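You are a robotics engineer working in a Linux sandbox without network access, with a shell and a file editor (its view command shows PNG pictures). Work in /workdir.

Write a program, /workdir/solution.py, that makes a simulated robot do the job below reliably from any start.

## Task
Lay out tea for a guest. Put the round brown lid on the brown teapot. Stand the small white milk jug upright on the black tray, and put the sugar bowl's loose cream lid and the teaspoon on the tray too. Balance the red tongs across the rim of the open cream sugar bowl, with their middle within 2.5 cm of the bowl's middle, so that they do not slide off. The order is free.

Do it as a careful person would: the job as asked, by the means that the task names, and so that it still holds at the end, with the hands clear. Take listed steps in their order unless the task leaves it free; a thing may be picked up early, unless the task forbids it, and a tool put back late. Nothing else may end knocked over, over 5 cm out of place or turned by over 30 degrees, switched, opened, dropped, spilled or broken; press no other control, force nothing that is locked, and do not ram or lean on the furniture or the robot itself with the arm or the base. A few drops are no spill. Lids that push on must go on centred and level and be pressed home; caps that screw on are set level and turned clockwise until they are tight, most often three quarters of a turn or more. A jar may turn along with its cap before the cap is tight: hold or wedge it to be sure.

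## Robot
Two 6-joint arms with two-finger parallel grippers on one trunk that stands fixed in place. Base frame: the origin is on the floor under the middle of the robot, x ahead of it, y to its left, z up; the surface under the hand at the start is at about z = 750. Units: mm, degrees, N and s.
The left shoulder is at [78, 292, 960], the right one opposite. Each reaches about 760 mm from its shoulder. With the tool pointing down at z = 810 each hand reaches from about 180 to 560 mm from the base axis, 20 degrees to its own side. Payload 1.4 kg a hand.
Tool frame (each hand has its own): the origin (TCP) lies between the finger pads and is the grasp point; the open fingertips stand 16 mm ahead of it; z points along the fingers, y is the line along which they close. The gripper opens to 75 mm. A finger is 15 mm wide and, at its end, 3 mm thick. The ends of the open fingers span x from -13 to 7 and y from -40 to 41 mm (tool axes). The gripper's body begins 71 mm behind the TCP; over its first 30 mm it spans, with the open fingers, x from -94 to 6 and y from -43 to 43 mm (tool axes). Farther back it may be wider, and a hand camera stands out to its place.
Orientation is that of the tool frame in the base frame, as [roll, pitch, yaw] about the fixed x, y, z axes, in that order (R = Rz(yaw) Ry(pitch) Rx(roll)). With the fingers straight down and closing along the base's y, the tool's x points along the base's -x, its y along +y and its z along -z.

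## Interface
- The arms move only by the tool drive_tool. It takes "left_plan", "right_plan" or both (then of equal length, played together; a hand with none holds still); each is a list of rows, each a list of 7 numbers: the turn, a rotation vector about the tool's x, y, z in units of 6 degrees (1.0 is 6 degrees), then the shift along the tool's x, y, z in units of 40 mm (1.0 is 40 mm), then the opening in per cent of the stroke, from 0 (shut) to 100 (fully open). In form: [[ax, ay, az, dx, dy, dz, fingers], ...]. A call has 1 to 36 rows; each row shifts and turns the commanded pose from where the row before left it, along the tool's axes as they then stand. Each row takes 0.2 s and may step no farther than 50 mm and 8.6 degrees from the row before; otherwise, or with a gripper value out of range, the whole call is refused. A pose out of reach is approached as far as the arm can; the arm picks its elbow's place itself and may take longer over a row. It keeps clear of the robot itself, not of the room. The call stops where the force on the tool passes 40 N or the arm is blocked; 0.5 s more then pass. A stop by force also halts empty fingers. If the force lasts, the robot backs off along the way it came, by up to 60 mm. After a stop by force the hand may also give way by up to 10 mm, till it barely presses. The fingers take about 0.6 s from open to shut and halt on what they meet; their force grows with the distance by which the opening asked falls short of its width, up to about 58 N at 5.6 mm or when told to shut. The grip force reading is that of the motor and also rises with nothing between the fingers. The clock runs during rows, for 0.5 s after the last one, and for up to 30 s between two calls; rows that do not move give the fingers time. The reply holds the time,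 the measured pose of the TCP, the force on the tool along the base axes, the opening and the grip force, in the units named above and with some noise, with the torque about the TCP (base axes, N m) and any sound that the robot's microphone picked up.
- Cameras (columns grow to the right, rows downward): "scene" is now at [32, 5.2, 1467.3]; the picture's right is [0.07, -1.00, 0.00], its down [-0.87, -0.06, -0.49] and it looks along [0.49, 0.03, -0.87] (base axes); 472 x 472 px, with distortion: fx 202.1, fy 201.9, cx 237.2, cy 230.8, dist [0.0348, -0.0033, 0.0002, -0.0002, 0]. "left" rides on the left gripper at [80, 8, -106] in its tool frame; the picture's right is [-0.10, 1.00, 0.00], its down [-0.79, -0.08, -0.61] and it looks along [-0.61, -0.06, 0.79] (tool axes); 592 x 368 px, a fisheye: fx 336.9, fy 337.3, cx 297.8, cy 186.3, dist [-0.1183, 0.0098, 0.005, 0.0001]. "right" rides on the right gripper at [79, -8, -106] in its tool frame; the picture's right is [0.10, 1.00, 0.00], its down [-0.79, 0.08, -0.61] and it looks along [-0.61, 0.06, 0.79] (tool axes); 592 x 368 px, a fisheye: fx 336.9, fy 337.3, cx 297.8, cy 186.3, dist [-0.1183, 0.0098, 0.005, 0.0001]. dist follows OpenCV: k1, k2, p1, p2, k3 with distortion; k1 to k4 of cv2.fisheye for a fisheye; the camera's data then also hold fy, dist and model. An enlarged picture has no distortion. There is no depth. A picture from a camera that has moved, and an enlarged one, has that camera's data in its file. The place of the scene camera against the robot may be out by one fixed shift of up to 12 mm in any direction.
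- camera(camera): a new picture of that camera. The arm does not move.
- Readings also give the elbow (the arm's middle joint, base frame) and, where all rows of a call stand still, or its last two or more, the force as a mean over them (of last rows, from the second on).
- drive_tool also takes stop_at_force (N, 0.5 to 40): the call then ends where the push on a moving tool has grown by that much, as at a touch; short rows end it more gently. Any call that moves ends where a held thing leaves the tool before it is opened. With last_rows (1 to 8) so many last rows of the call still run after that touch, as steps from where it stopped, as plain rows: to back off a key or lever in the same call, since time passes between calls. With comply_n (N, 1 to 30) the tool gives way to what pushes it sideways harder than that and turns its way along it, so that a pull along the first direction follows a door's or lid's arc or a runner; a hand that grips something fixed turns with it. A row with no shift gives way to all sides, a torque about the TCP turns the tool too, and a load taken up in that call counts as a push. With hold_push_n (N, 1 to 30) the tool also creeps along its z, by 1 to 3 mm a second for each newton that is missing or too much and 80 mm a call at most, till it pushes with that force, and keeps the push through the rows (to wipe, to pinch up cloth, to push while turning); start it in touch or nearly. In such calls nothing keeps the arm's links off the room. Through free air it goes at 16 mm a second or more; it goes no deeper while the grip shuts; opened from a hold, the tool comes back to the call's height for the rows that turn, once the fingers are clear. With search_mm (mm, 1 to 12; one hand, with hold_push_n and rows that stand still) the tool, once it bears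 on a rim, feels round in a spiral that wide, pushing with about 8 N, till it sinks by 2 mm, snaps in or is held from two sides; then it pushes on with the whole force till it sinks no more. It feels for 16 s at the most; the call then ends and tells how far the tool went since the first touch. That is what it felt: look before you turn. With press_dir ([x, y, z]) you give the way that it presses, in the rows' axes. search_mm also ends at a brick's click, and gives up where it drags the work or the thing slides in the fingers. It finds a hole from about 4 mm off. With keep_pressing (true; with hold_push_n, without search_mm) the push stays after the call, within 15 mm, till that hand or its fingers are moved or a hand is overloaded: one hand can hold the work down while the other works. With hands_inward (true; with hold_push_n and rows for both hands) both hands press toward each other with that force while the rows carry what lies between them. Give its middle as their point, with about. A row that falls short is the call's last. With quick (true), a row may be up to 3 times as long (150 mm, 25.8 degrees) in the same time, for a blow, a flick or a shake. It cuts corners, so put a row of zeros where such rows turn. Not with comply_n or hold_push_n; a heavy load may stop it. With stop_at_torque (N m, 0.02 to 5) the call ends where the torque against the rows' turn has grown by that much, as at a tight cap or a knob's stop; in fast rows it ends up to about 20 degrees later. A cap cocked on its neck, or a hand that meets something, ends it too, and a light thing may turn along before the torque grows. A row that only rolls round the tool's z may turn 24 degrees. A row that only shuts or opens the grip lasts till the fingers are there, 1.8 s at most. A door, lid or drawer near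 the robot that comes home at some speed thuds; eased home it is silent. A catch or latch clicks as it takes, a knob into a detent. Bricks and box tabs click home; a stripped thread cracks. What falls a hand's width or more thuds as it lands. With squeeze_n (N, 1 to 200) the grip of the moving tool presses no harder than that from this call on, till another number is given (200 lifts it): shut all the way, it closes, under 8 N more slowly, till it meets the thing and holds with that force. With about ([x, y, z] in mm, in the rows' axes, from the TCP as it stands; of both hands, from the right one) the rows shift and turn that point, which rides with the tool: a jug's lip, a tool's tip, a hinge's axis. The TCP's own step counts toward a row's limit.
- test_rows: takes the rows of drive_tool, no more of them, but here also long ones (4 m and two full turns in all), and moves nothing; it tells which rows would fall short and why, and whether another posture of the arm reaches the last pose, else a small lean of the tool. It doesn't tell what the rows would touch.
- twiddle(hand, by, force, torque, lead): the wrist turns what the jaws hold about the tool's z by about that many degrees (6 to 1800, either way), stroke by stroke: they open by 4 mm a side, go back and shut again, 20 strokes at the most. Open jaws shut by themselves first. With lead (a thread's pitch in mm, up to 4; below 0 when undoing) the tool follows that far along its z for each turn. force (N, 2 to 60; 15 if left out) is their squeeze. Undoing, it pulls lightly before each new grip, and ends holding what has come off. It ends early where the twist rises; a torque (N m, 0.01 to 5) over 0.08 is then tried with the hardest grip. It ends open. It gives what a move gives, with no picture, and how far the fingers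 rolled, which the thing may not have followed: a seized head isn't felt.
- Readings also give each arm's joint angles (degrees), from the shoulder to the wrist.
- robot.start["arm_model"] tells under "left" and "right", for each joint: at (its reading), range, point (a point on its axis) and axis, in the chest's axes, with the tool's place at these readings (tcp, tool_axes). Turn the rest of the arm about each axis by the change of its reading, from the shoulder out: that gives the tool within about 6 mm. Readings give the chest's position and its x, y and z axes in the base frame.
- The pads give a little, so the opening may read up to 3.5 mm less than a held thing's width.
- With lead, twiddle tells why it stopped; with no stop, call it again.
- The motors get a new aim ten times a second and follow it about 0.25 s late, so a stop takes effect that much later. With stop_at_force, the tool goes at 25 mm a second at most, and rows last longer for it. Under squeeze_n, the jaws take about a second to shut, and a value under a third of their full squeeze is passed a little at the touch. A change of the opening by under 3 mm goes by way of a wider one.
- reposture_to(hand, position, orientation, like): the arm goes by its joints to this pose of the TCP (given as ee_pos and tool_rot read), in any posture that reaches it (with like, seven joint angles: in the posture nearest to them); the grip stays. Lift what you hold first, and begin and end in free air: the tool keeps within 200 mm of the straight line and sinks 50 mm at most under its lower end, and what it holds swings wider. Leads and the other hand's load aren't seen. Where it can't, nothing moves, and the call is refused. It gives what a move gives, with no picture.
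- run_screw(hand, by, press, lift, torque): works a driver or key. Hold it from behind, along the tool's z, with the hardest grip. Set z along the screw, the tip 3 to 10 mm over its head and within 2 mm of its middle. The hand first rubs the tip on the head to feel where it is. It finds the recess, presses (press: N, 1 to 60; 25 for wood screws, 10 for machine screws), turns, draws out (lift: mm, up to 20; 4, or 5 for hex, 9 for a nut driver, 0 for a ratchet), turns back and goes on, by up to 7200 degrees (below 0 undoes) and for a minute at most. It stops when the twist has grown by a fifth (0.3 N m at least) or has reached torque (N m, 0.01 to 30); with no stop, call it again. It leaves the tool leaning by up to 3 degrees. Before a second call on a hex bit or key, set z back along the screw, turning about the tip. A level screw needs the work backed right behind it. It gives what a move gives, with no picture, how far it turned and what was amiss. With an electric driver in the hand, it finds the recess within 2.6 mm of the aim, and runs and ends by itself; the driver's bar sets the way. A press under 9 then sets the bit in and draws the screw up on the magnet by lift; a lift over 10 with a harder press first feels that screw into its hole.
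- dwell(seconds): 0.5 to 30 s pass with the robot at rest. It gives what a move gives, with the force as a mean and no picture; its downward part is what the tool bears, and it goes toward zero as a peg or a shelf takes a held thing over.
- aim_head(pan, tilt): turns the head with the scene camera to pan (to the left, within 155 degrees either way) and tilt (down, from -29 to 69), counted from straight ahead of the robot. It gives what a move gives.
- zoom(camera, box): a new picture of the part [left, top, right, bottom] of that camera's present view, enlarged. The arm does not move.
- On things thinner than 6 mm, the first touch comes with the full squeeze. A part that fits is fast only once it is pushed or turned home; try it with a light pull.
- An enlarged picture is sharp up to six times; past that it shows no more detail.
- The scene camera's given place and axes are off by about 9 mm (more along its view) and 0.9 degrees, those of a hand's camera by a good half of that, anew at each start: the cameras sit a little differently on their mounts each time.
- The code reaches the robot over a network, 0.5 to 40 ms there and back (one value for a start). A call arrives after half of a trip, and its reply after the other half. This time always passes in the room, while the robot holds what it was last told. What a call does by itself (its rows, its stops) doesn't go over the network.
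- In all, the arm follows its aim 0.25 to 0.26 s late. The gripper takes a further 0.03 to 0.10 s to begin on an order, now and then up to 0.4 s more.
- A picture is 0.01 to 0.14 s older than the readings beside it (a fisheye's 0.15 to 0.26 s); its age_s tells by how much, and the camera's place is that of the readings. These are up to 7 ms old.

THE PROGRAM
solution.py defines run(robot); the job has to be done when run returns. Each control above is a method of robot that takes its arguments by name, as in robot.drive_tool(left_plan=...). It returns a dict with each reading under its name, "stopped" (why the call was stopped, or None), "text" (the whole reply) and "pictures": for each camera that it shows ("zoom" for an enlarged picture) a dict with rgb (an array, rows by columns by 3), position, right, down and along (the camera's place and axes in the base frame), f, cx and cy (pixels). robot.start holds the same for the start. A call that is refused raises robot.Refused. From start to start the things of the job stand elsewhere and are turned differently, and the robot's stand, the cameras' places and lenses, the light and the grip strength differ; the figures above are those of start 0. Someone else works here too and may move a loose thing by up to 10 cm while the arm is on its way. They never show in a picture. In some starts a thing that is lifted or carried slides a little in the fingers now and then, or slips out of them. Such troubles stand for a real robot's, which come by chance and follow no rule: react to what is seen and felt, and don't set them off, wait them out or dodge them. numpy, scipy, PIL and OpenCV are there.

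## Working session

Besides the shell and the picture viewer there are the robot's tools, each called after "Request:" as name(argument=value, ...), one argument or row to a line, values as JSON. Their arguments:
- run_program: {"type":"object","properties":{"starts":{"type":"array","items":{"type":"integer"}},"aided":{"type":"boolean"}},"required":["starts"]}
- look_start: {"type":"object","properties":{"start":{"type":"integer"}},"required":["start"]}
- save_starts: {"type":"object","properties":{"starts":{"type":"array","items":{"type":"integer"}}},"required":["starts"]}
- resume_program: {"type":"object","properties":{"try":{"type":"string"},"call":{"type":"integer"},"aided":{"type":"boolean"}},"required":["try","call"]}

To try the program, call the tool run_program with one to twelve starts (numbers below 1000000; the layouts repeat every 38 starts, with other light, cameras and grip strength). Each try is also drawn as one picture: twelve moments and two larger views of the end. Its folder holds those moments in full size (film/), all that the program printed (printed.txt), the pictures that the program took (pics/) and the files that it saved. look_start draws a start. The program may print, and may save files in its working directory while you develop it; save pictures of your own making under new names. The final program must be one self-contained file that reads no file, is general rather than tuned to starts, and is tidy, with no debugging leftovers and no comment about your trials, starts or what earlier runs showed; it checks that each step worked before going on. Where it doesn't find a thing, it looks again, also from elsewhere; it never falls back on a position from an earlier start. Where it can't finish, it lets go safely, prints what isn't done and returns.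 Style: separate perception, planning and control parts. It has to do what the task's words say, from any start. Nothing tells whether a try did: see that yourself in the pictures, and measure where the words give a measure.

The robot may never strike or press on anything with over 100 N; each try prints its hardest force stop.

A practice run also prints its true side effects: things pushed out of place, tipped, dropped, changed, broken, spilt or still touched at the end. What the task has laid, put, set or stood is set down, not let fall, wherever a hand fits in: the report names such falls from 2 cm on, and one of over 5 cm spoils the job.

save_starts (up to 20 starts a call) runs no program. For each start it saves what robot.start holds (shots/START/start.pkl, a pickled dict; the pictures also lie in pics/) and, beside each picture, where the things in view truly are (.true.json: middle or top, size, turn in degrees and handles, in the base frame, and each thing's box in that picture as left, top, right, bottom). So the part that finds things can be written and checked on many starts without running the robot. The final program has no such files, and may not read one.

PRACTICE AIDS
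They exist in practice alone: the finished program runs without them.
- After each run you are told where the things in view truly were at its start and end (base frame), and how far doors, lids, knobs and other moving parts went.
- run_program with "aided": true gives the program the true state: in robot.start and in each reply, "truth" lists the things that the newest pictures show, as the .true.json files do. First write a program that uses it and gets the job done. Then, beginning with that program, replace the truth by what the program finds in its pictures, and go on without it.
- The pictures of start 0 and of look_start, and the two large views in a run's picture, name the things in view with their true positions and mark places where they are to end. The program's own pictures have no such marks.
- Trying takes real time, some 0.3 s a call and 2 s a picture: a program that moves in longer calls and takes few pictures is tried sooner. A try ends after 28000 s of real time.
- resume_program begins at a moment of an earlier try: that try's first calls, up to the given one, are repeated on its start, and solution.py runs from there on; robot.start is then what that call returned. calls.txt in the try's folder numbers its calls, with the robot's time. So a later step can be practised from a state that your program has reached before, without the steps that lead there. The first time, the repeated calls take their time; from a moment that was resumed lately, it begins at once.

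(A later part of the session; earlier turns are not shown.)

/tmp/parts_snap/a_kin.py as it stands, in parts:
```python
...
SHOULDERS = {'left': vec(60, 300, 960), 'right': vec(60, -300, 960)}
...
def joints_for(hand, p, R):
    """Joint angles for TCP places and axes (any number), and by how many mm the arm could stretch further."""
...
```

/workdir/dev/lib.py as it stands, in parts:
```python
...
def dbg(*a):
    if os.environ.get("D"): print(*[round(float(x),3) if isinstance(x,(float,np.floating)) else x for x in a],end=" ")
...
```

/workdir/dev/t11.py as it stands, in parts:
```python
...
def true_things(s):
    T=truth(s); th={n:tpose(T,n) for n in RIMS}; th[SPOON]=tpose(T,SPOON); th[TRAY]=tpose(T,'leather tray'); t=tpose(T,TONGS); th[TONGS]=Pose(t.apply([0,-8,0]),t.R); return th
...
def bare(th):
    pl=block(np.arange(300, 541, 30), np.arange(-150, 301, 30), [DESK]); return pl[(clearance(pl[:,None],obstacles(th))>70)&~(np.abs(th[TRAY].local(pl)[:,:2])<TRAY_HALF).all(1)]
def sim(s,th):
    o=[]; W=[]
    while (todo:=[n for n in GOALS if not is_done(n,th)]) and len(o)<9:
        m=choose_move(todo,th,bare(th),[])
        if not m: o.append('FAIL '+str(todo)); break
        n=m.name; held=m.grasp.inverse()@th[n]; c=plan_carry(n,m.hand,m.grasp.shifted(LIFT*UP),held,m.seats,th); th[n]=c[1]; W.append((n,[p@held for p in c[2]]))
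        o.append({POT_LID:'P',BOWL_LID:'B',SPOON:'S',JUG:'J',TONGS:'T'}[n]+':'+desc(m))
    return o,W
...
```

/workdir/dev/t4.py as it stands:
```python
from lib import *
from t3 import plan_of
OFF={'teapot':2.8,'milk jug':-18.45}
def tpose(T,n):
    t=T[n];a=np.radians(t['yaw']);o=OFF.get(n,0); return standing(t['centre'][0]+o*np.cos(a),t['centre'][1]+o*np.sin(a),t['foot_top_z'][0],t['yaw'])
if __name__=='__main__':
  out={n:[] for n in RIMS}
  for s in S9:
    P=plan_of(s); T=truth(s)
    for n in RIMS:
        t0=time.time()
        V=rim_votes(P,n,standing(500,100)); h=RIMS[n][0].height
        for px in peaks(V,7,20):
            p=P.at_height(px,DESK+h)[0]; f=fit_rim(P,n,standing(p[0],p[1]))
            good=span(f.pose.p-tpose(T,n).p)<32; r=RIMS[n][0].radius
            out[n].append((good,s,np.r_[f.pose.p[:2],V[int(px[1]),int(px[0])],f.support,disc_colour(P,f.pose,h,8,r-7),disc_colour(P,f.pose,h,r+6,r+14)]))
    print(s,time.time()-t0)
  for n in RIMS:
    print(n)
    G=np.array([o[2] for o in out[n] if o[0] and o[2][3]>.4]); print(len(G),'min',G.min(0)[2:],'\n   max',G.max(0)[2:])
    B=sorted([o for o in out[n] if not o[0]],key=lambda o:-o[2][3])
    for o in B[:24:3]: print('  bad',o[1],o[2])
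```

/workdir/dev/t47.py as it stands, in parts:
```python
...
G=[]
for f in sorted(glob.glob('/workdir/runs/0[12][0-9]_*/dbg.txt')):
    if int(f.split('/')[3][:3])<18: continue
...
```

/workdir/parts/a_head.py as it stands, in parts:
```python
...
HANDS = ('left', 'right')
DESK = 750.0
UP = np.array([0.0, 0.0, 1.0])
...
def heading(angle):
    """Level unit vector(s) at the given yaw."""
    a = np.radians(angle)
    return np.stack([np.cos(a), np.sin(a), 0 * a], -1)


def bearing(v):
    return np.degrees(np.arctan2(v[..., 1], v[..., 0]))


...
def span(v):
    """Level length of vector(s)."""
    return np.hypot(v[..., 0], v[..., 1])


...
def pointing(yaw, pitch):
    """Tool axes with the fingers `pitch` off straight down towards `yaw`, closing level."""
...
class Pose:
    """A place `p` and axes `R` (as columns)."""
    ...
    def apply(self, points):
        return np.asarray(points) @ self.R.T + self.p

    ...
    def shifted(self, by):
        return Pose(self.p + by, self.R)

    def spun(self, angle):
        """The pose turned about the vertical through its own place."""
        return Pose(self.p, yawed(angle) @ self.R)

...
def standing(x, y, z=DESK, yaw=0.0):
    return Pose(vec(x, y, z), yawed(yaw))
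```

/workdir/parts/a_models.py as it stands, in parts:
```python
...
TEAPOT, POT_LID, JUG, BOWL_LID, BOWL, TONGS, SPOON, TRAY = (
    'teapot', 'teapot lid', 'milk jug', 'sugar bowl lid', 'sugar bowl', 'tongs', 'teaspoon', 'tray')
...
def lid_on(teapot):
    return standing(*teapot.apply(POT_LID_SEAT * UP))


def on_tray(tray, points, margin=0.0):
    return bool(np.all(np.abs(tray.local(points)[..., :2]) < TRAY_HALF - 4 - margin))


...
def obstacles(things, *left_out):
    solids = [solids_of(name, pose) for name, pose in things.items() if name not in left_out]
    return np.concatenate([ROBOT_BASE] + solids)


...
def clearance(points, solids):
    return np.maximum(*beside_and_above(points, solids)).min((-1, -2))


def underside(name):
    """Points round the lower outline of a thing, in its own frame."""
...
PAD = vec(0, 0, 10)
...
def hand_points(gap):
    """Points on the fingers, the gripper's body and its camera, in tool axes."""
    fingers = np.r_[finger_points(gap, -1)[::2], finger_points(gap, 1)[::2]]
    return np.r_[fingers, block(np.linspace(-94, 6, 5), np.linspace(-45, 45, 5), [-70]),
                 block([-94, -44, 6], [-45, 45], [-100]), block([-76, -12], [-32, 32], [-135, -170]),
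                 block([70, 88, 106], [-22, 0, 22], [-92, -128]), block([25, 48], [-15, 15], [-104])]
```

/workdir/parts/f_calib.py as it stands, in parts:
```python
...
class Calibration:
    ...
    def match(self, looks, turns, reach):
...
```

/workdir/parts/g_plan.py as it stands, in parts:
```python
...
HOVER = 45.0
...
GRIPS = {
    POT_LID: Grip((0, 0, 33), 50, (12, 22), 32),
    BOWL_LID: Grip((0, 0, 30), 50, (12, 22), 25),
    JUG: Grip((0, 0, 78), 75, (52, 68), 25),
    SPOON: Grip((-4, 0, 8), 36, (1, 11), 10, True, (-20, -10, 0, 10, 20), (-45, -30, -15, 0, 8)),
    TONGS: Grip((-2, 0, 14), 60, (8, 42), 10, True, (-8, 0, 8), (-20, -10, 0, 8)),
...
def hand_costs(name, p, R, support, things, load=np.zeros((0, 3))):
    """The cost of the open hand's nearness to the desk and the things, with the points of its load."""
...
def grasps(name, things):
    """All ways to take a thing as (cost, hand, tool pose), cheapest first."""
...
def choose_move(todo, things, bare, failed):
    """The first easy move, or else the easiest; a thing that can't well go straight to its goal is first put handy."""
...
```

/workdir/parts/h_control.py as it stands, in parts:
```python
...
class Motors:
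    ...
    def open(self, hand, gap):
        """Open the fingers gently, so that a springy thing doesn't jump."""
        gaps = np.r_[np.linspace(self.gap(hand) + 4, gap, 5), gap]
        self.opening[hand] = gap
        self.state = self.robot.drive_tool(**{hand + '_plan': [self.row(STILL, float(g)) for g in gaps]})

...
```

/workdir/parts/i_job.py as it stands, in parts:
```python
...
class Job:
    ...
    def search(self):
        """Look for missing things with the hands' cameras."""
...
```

View /workdir/runs/026_start130/film.png

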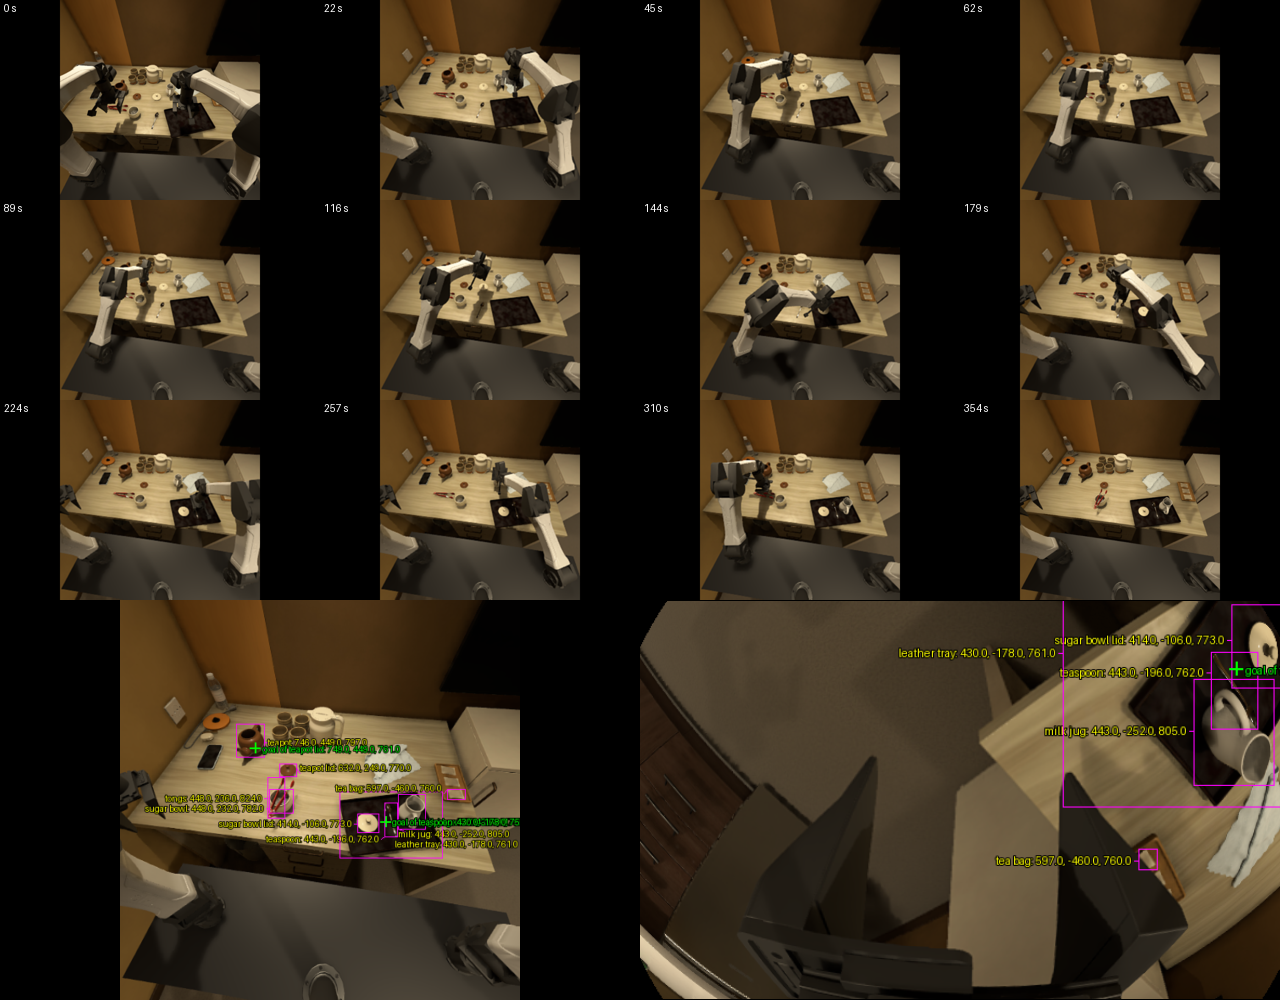

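```bash
cd /workdir; cat parts/a_kin.py; cat dev/t11.py dev/truth.py; ls runs/026_start130 runs/026_start130/pics | head -30; sed -n 1,135p parts/a_head.py
```

```text
# ---- The arms: joints are base, shoulder, elbow, wrist pitch, wrist side and roll ----

SHOULDERS = {'left': vec(60, 300, 960), 'right': vec(60, -300, 960)}
SHOULDER_OUT, UPPER_ARM, FOREARM, WRIST_LINK = 20.0, 264.0, vec(245, 60), 74.0
WRIST_TO_TCP = vec(44, 0, 166.3)


def joints_for(hand, p, R):
    """Joint angles for TCP places and axes (any number), and by how many mm the arm could stretch further."""
    wrist = p - R @ WRIST_TO_TCP - SHOULDERS[hand]
    base = bearing(wrist)
    out, z = heading(base), R[..., 2]
    pitch = np.arctan2((z * out).sum(-1), -z[..., 2])
    side = np.arcsin(np.clip((z * heading(base + 90)).sum(-1), -1, 1))
    ahead = np.cos(pitch)[..., None] * out + np.sin(pitch)[..., None] * UP
    roll = np.arctan2(-(R[..., 1] * ahead).sum(-1), -(R[..., 0] * ahead).sum(-1))
    r, h = span(wrist) - SHOULDER_OUT - WRIST_LINK * np.sin(pitch), wrist[..., 2] + WRIST_LINK * np.cos(pitch)
    a, b, d = UPPER_ARM, np.hypot(*FOREARM), np.hypot(r, h)
    bend = np.arccos(np.clip((d * d - a * a - b * b) / (2 * a * b), -1, 1))
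    shoulder = np.arctan2(r, h) - np.arctan2(b * np.sin(bend), a + b * np.cos(bend))
    elbow = bend + np.arctan2(FOREARM[1], FOREARM[0])
    angles = [np.radians(base), shoulder, elbow, np.pi - pitch - shoulder - elbow, side, roll]
    return np.degrees(np.stack(angles, -1)), a + b - d


def pose_at(hand, joints):
    """The TCP's pose at the given joint angles."""
    base, shoulder, elbow, wrist, side, roll = joints
    slants = np.radians(np.cumsum([90, shoulder - 90, elbow, -90, 90 + wrist]))
    lengths = vec(SHOULDER_OUT, UPPER_ARM, *FOREARM, WRIST_LINK)
    R = pointing(base, 180 - shoulder - elbow - wrist) @ turn([-side, 0, 0]) @ turn([0, 0, -roll])
    return Pose(SHOULDERS[hand] + lengths @ np.sin(slants) * heading(base) + lengths @ np.cos(slants) * UP
                + R @ WRIST_TO_TCP, R)
from lib import *
from t4 import tpose
def true_things(s):
    T=truth(s); th={n:tpose(T,n) for n in RIMS}; th[SPOON]=tpose(T,SPOON); th[TRAY]=tpose(T,'leather tray'); t=tpose(T,TONGS); th[TONGS]=Pose(t.apply([0,-8,0]),t.R); return th
def desc(P):
    g=P.grasp; return '%s%.0f/%.0f %.1f%s'%(P.hand[0],np.degrees(np.arcsin(-g.R[2,0])),wrap(bearing(g.R[:,1])-90-bearing(g.p-SHOULDERS[P.hand])),P.cost,'' if P.final else ' RELAY')
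def bare(th):
    pl=block(np.arange(300, 541, 30), np.arange(-150, 301, 30), [DESK]); return pl[(clearance(pl[:,None],obstacles(th))>70)&~(np.abs(th[TRAY].local(pl)[:,:2])<TRAY_HALF).all(1)]
def sim(s,th):
    o=[]; W=[]
    while (todo:=[n for n in GOALS if not is_done(n,th)]) and len(o)<9:
        m=choose_move(todo,th,bare(th),[])
        if not m: o.append('FAIL '+str(todo)); break
        n=m.name; held=m.grasp.inverse()@th[n]; c=plan_carry(n,m.hand,m.grasp.shifted(LIFT*UP),held,m.seats,th); th[n]=c[1]; W.append((n,[p@held for p in c[2]]))
        o.append({POT_LID:'P',BOWL_LID:'B',SPOON:'S',JUG:'J',TONGS:'T'}[n]+':'+desc(m))
    return o,W
if __name__=='__main__':
  R={}
  for s in map(int,sys.argv[1:]) if sys.argv[1:] else range(38):
    t0=time.time(); o,W=sim(s,true_things(s)); R[s]=[(n,np.array([p.p for p in w])) for n,w in W]; print(s,' | '.join(o),'%.0fs'%(time.time()-t0),flush=True)
  pickle.dump(R,open('/tmp/routes.pkl','wb'))
import json,glob,pickle,numpy as np
def truth(s):
    out={}
    for c in ('scene','left','right'):
        for t in json.load(open(f'/workdir/shots/{s}/pics/000_{c}.true.json'))['things']:
            out.setdefault(t['name'],t)
    return out
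def start(s): return pickle.load(open(f'/workdir/shots/{s}/start.pkl','rb'))
runs/026_start130:
calls.txt
film
film.png
pics
printed.txt
solution.py

runs/026_start130/pics:
000_left.json
000_left.png
000_right.json
000_right.png
000_scene.json
000_scene.png
003_scene.json
003_scene.png
004_zoom.json
004_zoom.png
005_zoom.json
005_zoom.png
006_zoom.json
006_zoom.png
007_zoom.json
007_zoom.png
008_zoom.json
008_zoom.png
009_zoom.json
009_zoom.png
010_zoom.json
"""Lay out tea for a guest with a two-armed robot.

The head camera finds the things on the desk, and the hand cameras guide each grasp and each setting down.
The parts of this file are geometry, models, perception, calibration, planning, control and the job itself.
Lengths are in mm and angles in degrees, in the robot's base frame unless stated.
"""
import copy
from collections import Counter
from contextlib import suppress
from dataclasses import dataclass, field, replace

import cv2
import numpy as np
from scipy.interpolate import CubicSpline
from scipy.spatial.transform import Rotation

# ======================================================================================
# Geometry
# ======================================================================================

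HANDS = ('left', 'right')
DESK = 750.0
UP = np.array([0.0, 0.0, 1.0])


def vec(*values):
    return np.array(values, float)


def turn(rotvec):
    """Rotation matrix of a rotation vector in degrees."""
    return cv2.Rodrigues(np.radians(np.asarray(rotvec, float)))[0]


def rotvec_of(matrix):
    return np.degrees(Rotation.from_matrix(matrix).as_rotvec())


def yawed(angle):
    return turn([0.0, 0.0, angle])


def heading(angle):
    """Level unit vector(s) at the given yaw."""
    a = np.radians(angle)
    return np.stack([np.cos(a), np.sin(a), 0 * a], -1)


def bearing(v):
    return np.degrees(np.arctan2(v[..., 1], v[..., 0]))


def wrap(angle):
    return (angle + 180.0) % 360.0 - 180.0


def level(v):
    return np.asarray(v, float) * [1.0, 1.0, 0.0]


def span(v):
    """Level length of vector(s)."""
    return np.hypot(v[..., 0], v[..., 1])


def unit(v):
    return v / (np.linalg.norm(v, axis=-1, keepdims=True) + 1e-9)


def ramp(x, zero, one):
    """0 at `zero`, 1 at `one`, straight between them and flat beyond."""
    return np.clip((x - zero) / (one - zero), 0.0, 1.0)


def line(a, b, count):
    return np.linspace(vec(*a), vec(*b), count)


def combinations(*axes):
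    """Every combination of values, as one flat array for each axis."""
    return [a.ravel().astype(float) for a in np.meshgrid(*axes)]


def block(xs, ys, zs):
    """The points of a grid."""
    return np.stack(combinations(xs, ys, zs), -1)


def pointing(yaw, pitch):
    """Tool axes with the fingers `pitch` off straight down towards `yaw`, closing level."""
    yaw, pitch = np.broadcast_arrays(np.radians(yaw), np.radians(pitch))
    cy, sy, cp, sp = np.cos(yaw), np.sin(yaw), np.cos(pitch), np.sin(pitch)
    return np.stack([np.stack([-cp * cy, -cp * sy, -sp], -1),
                     np.stack([-sy, cy, 0 * cy], -1),
                     np.stack([sp * cy, sp * sy, -cp], -1)], -1)


@dataclass
class Pose:
    """A place `p` and axes `R` (as columns)."""
    p: np.ndarray
    R: np.ndarray

    def __matmul__(self, other):
        return Pose(self.p + self.R @ other.p, self.R @ other.R)

    def inverse(self):
        return Pose(-self.R.T @ self.p, self.R.T)

    def apply(self, points):
        return np.asarray(points) @ self.R.T + self.p

    def local(self, points):
        return (np.asarray(points) - self.p) @ self.R

    def shifted(self, by):
        return Pose(self.p + by, self.R)

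    def spun(self, angle):
        """The pose turned about the vertical through its own place."""
        return Pose(self.p, yawed(angle) @ self.R)

    def angle_to(self, other):
        return np.linalg.norm(rotvec_of(self.R.T @ other.R))

    def toward(self, other, share):
        return Pose(self.p + share * (other.p - self.p), turn(share * rotvec_of(other.R @ self.R.T)) @ self.R)


STILL = Pose(np.zeros(3), np.eye(3))
ROUND = heading(np.arange(0.0, 360.0, 5.0))


def standing(x, y, z=DESK, yaw=0.0):
    return Pose(vec(x, y, z), yawed(yaw))
```

```bash
cd /workdir/dev; cat > t66.py <<'E'
from t11 import *
th=true_things(130%38); th[TEAPOT]=standing(746,449,DESK,-6)
knob=lid_on(th[TEAPOT]).apply(GRIPS[POT_LID].point)
for pitch in range(30,91,5):
    out=[]
    for sw in (-20,-10,0,10,20):
        R=pointing(bearing(knob-SHOULDERS['left'])+sw,pitch); p=knob-R@PAD
        j,s=joints_for('left',p,R); j2,s2=joints_for('left',p+HOVER*UP,R); out.append('%.0f/%.0f'%(s,s2))
    R=pointing(bearing(knob-SHOULDERS['left']),pitch); p=knob-R@PAD
    low=(Pose(p,R).apply(hand_points(50))[:,2]-lid_on(th[TEAPOT]).p[2])
    print(pitch,out,joints_for('left',p,R)[0],'lowest over lid foot %.0f'%low.min(), hand_costs(POT_LID,p[None],R[None],TEAPOT,th))
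G=grasps(POT_LID,th); print(sorted({round(float(np.degrees(np.arcsin(-g.R[2,0])))) for c,h,g in G}))
print(choose_move([POT_LID],th,bare(th),[]))
E
python3 t66.py; cd ..; grep -h "TRUE teapot \[" runs/0{18,19,20,21,22,23,24}_*/dbg.txt | head -40
```

```text
30 ['-102/-114', '-98/-110', '-96/-109', '-98/-110', '-102/-114'] [12.25 76.23 13.76 60.01  0.    0.  ] lowest over lid foot 25 [0.]
35 ['-81/-93', '-76/-88', '-74/-86', '-76/-88', '-81/-93'] [12.25 76.56 13.76 54.68  0.   -0.  ] lowest over lid foot 24 [0.]
40 ['-61/-72', '-55/-67', '-53/-65', '-55/-67', '-61/-72'] [12.25 77.1  13.76 49.13  0.   -0.  ] lowest over lid foot 24 [0.]
45 ['-41/-52', '-34/-46', '-32/-43', '-34/-46', '-41/-52'] [12.25 77.88 13.76 43.36  0.   -0.  ] lowest over lid foot 24 [0.]
50 ['-22/-33', '-15/-25', '-12/-23', '-15/-25', '-22/-33'] [12.25 78.91 13.76 37.32  0.    0.  ] lowest over lid foot 17 [0.]
55 ['-4/-14', '4/-6', '7/-3', '4/-6', '-4/-14'] [12.25 71.23 32.15 21.62  0.   -0.  ] lowest over lid foot 5 [0.02]
60 ['13/4', '21/13', '24/16', '21/13', '13/4'] [12.25 64.67 48.83  6.5   0.    0.  ] lowest over lid foot -8 [0.96]
65 ['28/20', '37/30', '40/33', '37/30', '28/20'] [12.25 61.61 58.94 -5.55 -0.   -0.  ] lowest over lid foot -20 [1.4]
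70 ['41/35', '50/45', '53/48', '50/45', '41/35'] [ 12.25  60.2   66.23 -16.44   0.    -0.  ] lowest over lid foot -32 [2.33]
75 ['52/48', '61/57', '64/61', '61/57', '52/48'] [ 12.25  59.98  71.63 -26.6    0.    -0.  ] lowest over lid foot -43 [4.01]
80 ['60/58', '70/68', '73/71', '70/68', '60/58'] [ 12.25  60.72  75.49 -36.21   0.    -0.  ] lowest over lid foot -54 [6.73]
85 ['65/66', '75/76', '79/79', '75/76', '65/66'] [ 12.25  62.3   77.97 -45.27   0.    -0.  ] lowest over lid foot -64 [11.01]
90 ['68/71', '78/81', '82/85', '78/81', '68/71'] [ 12.25  64.61  79.16 -53.77   0.     0.  ] lowest over lid foot -73 [inf]
[25, 30, 35, 40, 45, 50, 55]
None
52        TRUE teapot [418. 397. 797.   0.] -80.0 
41        TRUE teapot [531. 485. 797.   0.] -62.0 
41        TRUE teapot [449. 323. 797.   0.] 85.0 
```

```bash
cd /workdir/dev; cat > t67.py <<'E'
# shifts of things that no hand held
from lib import *
import re
for d in sorted(glob.glob('/workdir/runs/0[12][0-9]_*')):
    if not os.path.exists(d+'/dbg.txt') or d[14:17]=='025': continue
    last={}; held=None
    for l in open(d+'/dbg.txt'):
        m=re.match(r'(\d+) +TRUE ([a-z ]+) \[([^\]]*)\] (\S+)',l)
        if ' gap ' in l: held=cur
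        if ' MOVE ' in l: cur=re.search(r'MOVE ([a-z ]+?) (left|right)',l).group(1); held=None
        if m:
            n=m.group(2); p=np.array(m.group(3).split(),float)
            if n in last and n!=held and span(p-last[n])>25 and abs(p[2]-last[n][2])<8:
                r=lambda q:min(span(q-SHOULDERS[h]) for h in HANDS)
                print(d[14:],m.group(1),n,last[n][:3],p[:3],'d=%.0f dir=%.0f r %.0f->%.0f'%(span(p-last[n]),bearing(p-last[n]),r(last[n][:3]),r(p[:3])))
            last[n]=p
E
sed -i 's/span(p-last\[n\])/span(p[:3]-last[n][:3])/g; s/bearing(p-last\[n\])/bearing(p[:3]-last[n][:3])/' t67.py; python3 t67.py; ls ../runs | wc -l
```

```text
122Traceback (most recent call last):
  File "/workdir/dev/t67.py", line 9, in <module>
    if ' gap ' in l: held=cur
                          ^^^
NameError: name 'cur' is not defined. Did you mean: 'chr'?
```

```bash
cd /workdir/dev; sed -i 's/last={}; held=None/last={}; held=cur=None/' t67.py; sed -i "s/if ' MOVE ' in l: cur=re.search(r'MOVE (\[a-z \]+?) (left|right)',l).group(1); held=None/if (q:=re.search(r'MOVE ([a-z ]+?) (left|right)',l)): cur=q.group(1); held=None/" t67.py; python3 t67.py; ls ../runs | cut -c1-3 | uniq -c | tr '\n' ' '
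```

```text
015_start1 18 stoneware cup [769. 275. 785.] [769. 187. 785.] d=88 dir=-90 r 709->718
015_start1 41 stoneware cup [769. 187. 785.] [877. 279. 785.] d=142 dir=40 r 718->817
015_start1 62 stoneware cup [877. 279. 785.] [868. 187. 785.] d=92 dir=-96 r 817->816
015_start1 94 stoneware cup [868. 187. 785.] [769. 275. 785.] d=132 dir=138 r 816->709
015_start1 98 stoneware cup [769. 275. 785.] [868. 187. 785.] d=132 dir=-42 r 709->816
015_start1 99 stoneware cup [868. 187. 785.] [769. 275. 785.] d=132 dir=138 r 816->709
015_start1 101 stoneware cup [769. 275. 785.] [868. 187. 785.] d=132 dir=-42 r 709->816
015_start1 102 stoneware cup [868. 187. 785.] [769. 275. 785.] d=132 dir=138 r 816->709
015_start1 168 stoneware cup [769. 275. 785.] [769. 187. 785.] d=88 dir=-90 r 709->718
015_start1 176 stoneware cup [769. 187. 785.] [868. 187. 785.] d=99 dir=0 r 718->816
015_start1 200 stoneware cup [868. 187. 785.] [877. 279. 785.] d=92 dir=84 r 816->817
015_start1 204 stoneware cup [877. 279. 785.] [769. 187. 785.] d=142 dir=-140 r 817->718
015_start2 28 stoneware cup [769. 275. 785.] [769. 187. 785.] d=88 dir=-90 r 709->718
015_start2 41 stoneware cup [769. 187. 785.] [868. 187. 785.] d=99 dir=0 r 718->816
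015_start2 136 stoneware cup [868. 187. 785.] [877. 279. 785.] d=92 dir=84 r 816->817
015_start2 137 stoneware cup [877. 279. 785.] [868. 187. 785.] d=92 dir=-96 r 817->816
015_start2 139 stoneware cup [868. 187. 785.] [877. 279. 785.] d=92 dir=84 r 816->817
015_start2 150 stoneware cup [877. 279. 785.] [868. 187. 785.] d=92 dir=-96 r 817->816
015_start2 228 stoneware cup [868. 187. 785.] [769. 187. 785.] d=99 dir=180 r 816->718
015_start2 272 stoneware cup [769. 187. 785.] [868. 187. 785.] d=99 dir=0 r 718->816
015_start2 310 stoneware cup [868. 187. 785.] [769. 275. 785.] d=132 dir=138 r 816->709
015_start4 25 stoneware cup [769. 325. 785.] [769. 237. 785.] d=88 dir=-90 r 709->712
015_start4 41 stoneware cup [769. 237. 785.] [868. 237. 785.] d=99 dir=0 r 712->810
015_start4 91 stoneware cup [868. 237. 785.] [877. 329. 785.] d=92 dir=84 r 810->818
015_start4 102 stoneware cup [877. 329. 785.] [868. 237. 785.] d=92 dir=-96 r 818->810
015_start4 137 stoneware cup [868. 237. 785.] [769. 237. 785.] d=99 dir=180 r 810->712
015_start4 177 stoneware cup [769. 237. 785.] [769. 325. 785.] d=88 dir=90 r 712->709
015_start4 181 stoneware cup [769. 325. 785.] [769. 237. 785.] d=88 dir=-90 r 709->712
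015_start4 185 stoneware cup [769. 237. 785.] [769. 325. 785.] d=88 dir=90 r 712->709
015_start4 189 stoneware cup [769. 325. 785.] [769. 237. 785.] d=88 dir=-90 r 709->712
015_start4 209 stoneware cup [769. 237. 785.] [769. 325. 785.] d=88 dir=90 r 712->709
015_start4 232 stoneware cup [769. 325. 785.] [769. 237. 785.] d=88 dir=-90 r 709->712
016_start2 155 sugar bowl lid [ 380. -195.  773.] [ 452. -225.  773.] d=78 dir=-23 r 337->399
018_start25 94 teapot lid [541. 233. 770.] [542. 186. 770.] d=47 dir=-89 r 486->495
020_start0 112 sugar bowl lid [647.  90. 768.] [637. 161. 768.] d=72 dir=98 r 623->594
020_start33 273 sugar bowl lid [680. 139. 768.] [643. 182. 768.] d=57 dir=131 r 641->595
020_start36 195 teaspoon [341.  70. 757.] [402. 117. 757.] d=77 dir=38 r 363->388
021_start21 111 sugar bowl lid [631.   3. 768.] [578. -27. 768.] d=61 dir=-150 r 644->586
021_start23 117 sugar bowl lid [570.  42. 768.] [619.  29. 768.] d=51 dir=-15 r 572->621
021_start41 46 teapot lid [581. 233. 770.] [640. 250. 770.] d=61 dir=16 r 525->582
022_start32 143 sugar bowl lid [525.  20. 768.] [579.  28. 768.] d=55 dir=8 r 543->586
022_start52 123 sugar bowl lid [499. 122. 768.] [473.  95. 768.] d=37 dir=-134 r 474->461
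023_start90 119 sugar bowl lid [517. 144. 768.] [462. 174. 768.] d=63 dir=151 r 483->421
024_start86 85 teapot lid [580. 175. 770.] [626. 168. 770.] d=47 dir=-9 r 535->581
      1 002       1 004       4 005       1 006       1 007       1 008      12 009       1 010       1 011       1 012       2 013       3 014       3 015       6 016       1 017       8 018       1 019      10 020      12 021       6 022      12 023      12 024      10 025      12 026 
```

```bash
cd /workdir/dev; cat > t68.py <<'E'
# planner on layouts with one thing shifted
from t11 import *
def case(k):
    rng=np.random.default_rng(k); s=k%38; th=true_things(s); n=[POT_LID,BOWL_LID,TEAPOT,JUG,SPOON,TONGS,BOWL][(k//38)%7]
    for _ in range(100):
        p=th[n].shifted(rng.uniform(35,95)*heading(rng.uniform(0,360))).spun(rng.uniform(-10,10))
        pts=p.apply(underside(n)); 
        if clearance(pts,obstacles(th,n))>5 and not on_tray(th[TRAY],p.p,-20) and pts[:,0].min()>th[TRAY].p[0]-130: break
    th[n]=p
    return s,n,th
if __name__=='__main__':
  for k in eval(sys.argv[1]):
    s,n,th=case(k); p=th[n]; r=min(span(p.p-SHOULDERS[h]) for h in HANDS); c=clearance(p.apply(underside(n)),obstacles(th,n))
    o,W=sim(s,dict(th))
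    print(k,n,'r %.0f c %.0f'%(r,c),' | '.join(o),flush=True)
E
export OMP_NUM_THREADS=1 OPENBLAS_NUM_THREADS=1; (timeout 560 python3 t68.py "range(0,532,2)" > /tmp/m0.txt 2>&1 &); timeout 560 python3 t68.py "range(1,532,2)" > /tmp/m1.txt 2>&1; sleep 3; cat /tmp/m0.txt /tmp/m1.txt | wc -l; grep -h FAIL /tmp/m0.txt /tmp/m1.txt | sed 's/ [PBSJT]:.*FAIL/ FAIL/' | sort -n
```

```text
532
56 sugar bowl lid r 700 c 133 FAIL ['sugar bowl lid']
63 sugar bowl lid r 715 c 100 FAIL ['sugar bowl lid']
72 sugar bowl lid r 736 c 132 FAIL ['sugar bowl lid']
79 teapot r 723 c 232 FAIL ['teapot lid']
92 teapot r 696 c 118 FAIL ['teapot lid']
109 teapot r 700 c 80 FAIL ['teapot lid']
122 milk jug r 579 c 7 FAIL ['sugar bowl lid']
304 sugar bowl lid r 700 c 119 FAIL ['sugar bowl lid']
310 sugar bowl lid r 713 c 106 FAIL ['sugar bowl lid']
316 sugar bowl lid r 704 c 147 FAIL ['sugar bowl lid']
317 sugar bowl lid r 646 c 7 FAIL ['sugar bowl lid']
338 sugar bowl lid r 736 c 130 FAIL ['sugar bowl lid']
351 teapot r 374 c 5 FAIL ['tongs']
354 teapot r 711 c 193 FAIL ['teapot lid']
375 teapot r 743 c 116 FAIL ['teapot lid']
379 teapot r 468 c 6 FAIL ['tongs']
```

```bash
cd /workdir; for s in 104 105 106; do echo == $s; cat runs/025_start$s/printed.txt | cut -c1-200; done; grep -n "MOVE\|SETBACK\|survey\|  tongs\|TRUE tongs" runs/025_start104/dbg.txt | tail -14 | cut -c1-420; echo; grep -n "MOVE\|SETBACK\|survey\|search\|TRUE teapot" runs/025_start105/dbg.txt | head -24 | cut -c1-330
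```

```text
== 104
Moving the teapot lid: dropped.
Moving the sugar bowl lid: dropped.
Moving the teaspoon: dropped.
Moving the teaspoon: the fingers do not hold the teaspoon.
Moving the milk jug: dropped.
Moving the milk jug: the hand camera does not find the milk jug.
Moving the tongs: dropped.
Not done: the milk jug is not on the tray.
== 105
Moving the teapot lid: dropped.
Moving the sugar bowl lid: dropped.
Moving the teaspoon: dropped.
Moving the milk jug: dropped.
Moving the milk jug: the hand camera does not find the milk jug.
Moving the tongs: dropped.
Moving the tongs: they have slid in the fingers.
Not done: the lid is not on the teapot; the milk jug is not on the tray.
== 106
Moving the teapot lid: dropped.
Moving the sugar bowl lid: dropped.
Moving the sugar bowl lid: the hand camera does not find the sugar bowl lid.
Moving the teaspoon: dropped.
Moving the milk jug: dropped.
Moving the milk jug: the hand camera does not find the milk jug.
Moving the tongs: dropped.
Not done: the milk jug is not on the tray; the tongs are not across the sugar bowl.
571:613        TRUE tongs [318. 305. 802.  91.] -160.0 
574:616        TRUE tongs [455. 164. 865.  91.] 166.0 
578:619        TRUE tongs [460. 162. 865.  91.] 166.0 
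580:620        TRUE tongs [459. 162. 860.  91.] 166.0 
582:621        TRUE tongs [458. 162. 856.  91.] 166.0 
584:622        TRUE tongs [459. 161. 854.  91.] 166.0 
586:623        TRUE tongs [457. 162. 849.  90.] 166.0 
588:624        TRUE tongs [458. 161. 847.  91.] 166.0 
590:625        TRUE tongs [457. 160. 841.  91.] 166.0 
592:626        TRUE tongs [458. 160. 839.  91.] 166.0 
595:629        TRUE tongs [481. 155. 823.  90.] 172.0 
602:645 923.0 survey 6 35 {'tray': [405.1, -224.0, 750.0, 89.2], 'sugar bowl': [416.1, 161.7, 752.2, 0.0], 'sugar bowl lid': [368.8, -146.3, 755.0, 0.0], 'teapot': [580.4, 437.5, 750.0, 96.0], 'teapot lid': [580.4, 437.5, 834.0, 0.0], 'teaspoon': [445.0, -125.8, 755.0, 47.6]}
603:645 923.0 MOVE teaspoon right 2.01 True 5.0 [ 441.59 -129.32  772.96] [ 423.11 -224.24  755.  ]
694:715 1001.7 survey 6 34 {'tray': [403.3, -226.9, 750.0, 89.2], 'sugar bowl': [416.1, 161.7, 752.2, 0.0], 'sugar bowl lid': [342.3, -114.5, 755.0, 0.0], 'teapot': [580.9, 437.3, 750.0, 96.0], 'teapot lid': [580.9, 437.3, 834.0, 0.0], 'teaspoon': [406.4, -219.8, 755.0, -12.5]}

6:40 34.1 survey 8 39 {'tray': [357.6, -276.7, 750.0, 89.2], 'sugar bowl': [286.6, 250.1, 750.0, 0.0], 'milk jug': [560.2, -17.5, 750.0, -3.0], 'sugar bowl lid': [537.8, 87.3, 750.0, 0.0], 'teapot': [544.6, 410.4, 750.0, 9.0], 'teapot lid': [544.6, 203.5, 750.0, 0.0], 'tongs': [369.1, 481.1, 750.0, -90.6], 'teaspoon': [345.1, 35
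7:40 34.1 MOVE teapot lid left 2.08 True 30.0 [539.67 204.47 791.66] [544.56 410.45 834.  ]
8:41        TRUE teapot [463. 355. 797.   0.] 4.0 
30:62        TRUE teapot lid [537. 210. 770.   1.] -110.0 
32:63        TRUE teapot lid [533. 211. 771.   2.] -110.0 
34:64        TRUE teapot lid [536. 211. 778.   2.] -110.0 
36:65        TRUE teapot lid [539. 210. 785.   1.] -110.0 
38:66        TRUE teapot lid [539. 210. 791.   1.] -110.0 
39:67        TRUE teapot lid [539. 210. 798.   1.] -110.0 
40:68        TRUE teapot lid [540. 210. 799.   1.] -110.0 
44:70        TRUE teapot lid [588. 347. 770.   0.] -97.0 
45:70 71.5 SETBACK dropped
52:85 78.7 survey 8 49 {'tray': [357.6, -276.7, 750.0, 89.2], 'sugar bowl': [286.5, 250.0, 750.0, 0.0], 'milk jug': [560.3, -17.4, 750.0, -3.0], 'sugar bowl lid': [537.7, 87.2, 750.0, 0.0], 'teapot': [472.9, 350.3, 750.0, 6.0], 'teapot lid': [595.0, 341.0, 750.0, 0.0], 'tongs': [369.1, 481.1, 750.0, -90.6], 'teaspoon': [345.1, 3
53:85 78.7 MOVE sugar bowl lid left 2.5 True 25.0 [533.53  87.53 789.06] [ 322.61 -196.2   755.  ]
86:113 115.2 SETBACK dropped
94:129 125.8 survey 8 50 {'tray': [357.3, -272.2, 750.0, 88.6], 'sugar bowl': [286.5, 250.0, 750.0, 0.0], 'milk jug': [560.3, -17.4, 750.0, -3.0], 'sugar bowl lid': [338.7, -159.3, 755.0, 0.0], 'teapot': [472.9, 350.3, 750.0, 6.0], 'teapot lid': [595.0, 341.1, 750.0, 0.0], 'tongs': [369.1, 481.1, 750.0, -90.6], 'teaspoon': [345.
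95:129 125.8 MOVE sugar bowl lid left 0.56 True 25.0 [ 337.16 -155.37  794.06] [ 323.26 -191.38  755.  ]
162:192 189.9 survey 8 50 {'tray': [357.6, -276.7, 750.0, 89.2], 'sugar bowl': [286.6, 250.0, 750.0, 0.0], 'milk jug': [560.4, -17.4, 750.0, -3.0], 'sugar bowl lid': [324.4, -193.2, 755.0, 0.0], 'teapot': [473.0, 350.3, 750.0, 6.0], 'teapot lid': [595.1, 341.1, 750.0, 0.0], 'tongs': [369.3, 481.3, 750.0, -90.6], 'teaspoon': [345
163:192 189.9 MOVE teaspoon right 3.35 True 10.0 [347.15  34.8  767.85] [ 357.56 -276.67  755.  ]
198:224 225.7 SETBACK dropped
205:239 233.6 survey 8 56 {'tray': [357.3, -276.7, 750.0, 89.2], 'sugar bowl': [286.5, 250.0, 750.0, 0.0], 'milk jug': [560.3, -17.4, 750.0, -3.0], 'sugar bowl lid': [324.4, -193.5, 755.0, 0.0], 'teapot': [472.9, 350.3, 750.0, 6.0], 'teapot lid': [595.1, 341.2, 750.0, 0.0], 'tongs': [369.3, 481.1, 750.0, -90.6], 'teaspoon': [411
206:239 233.6 MOVE teaspoon right 2.7 True 15.0 [412.94 -31.62 767.66] [ 357.33 -276.67  755.  ]
277:303 292.2 survey 8 68 {'tray': [357.6, -276.7, 750.0, 89.2], 'sugar bowl': [286.6, 250.0, 750.0, 0.0], 'milk jug': [560.3, -17.4, 750.0, -3.0], 'sugar bowl lid': [324.4, -193.3, 755.0, 0.0], 'teapot': [473.0, 350.2, 750.0, 6.0], 'teapot lid': [595.2, 341.1, 750.0, 0.0], 'tongs': [369.3, 481.1, 750.0, -90.6], 'teaspoon': [360
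278:303 292.2 MOVE milk jug right 3.43 True 30.0 [555.62 -19.08 836.66] [ 374.51 -356.9   755.  ]
```

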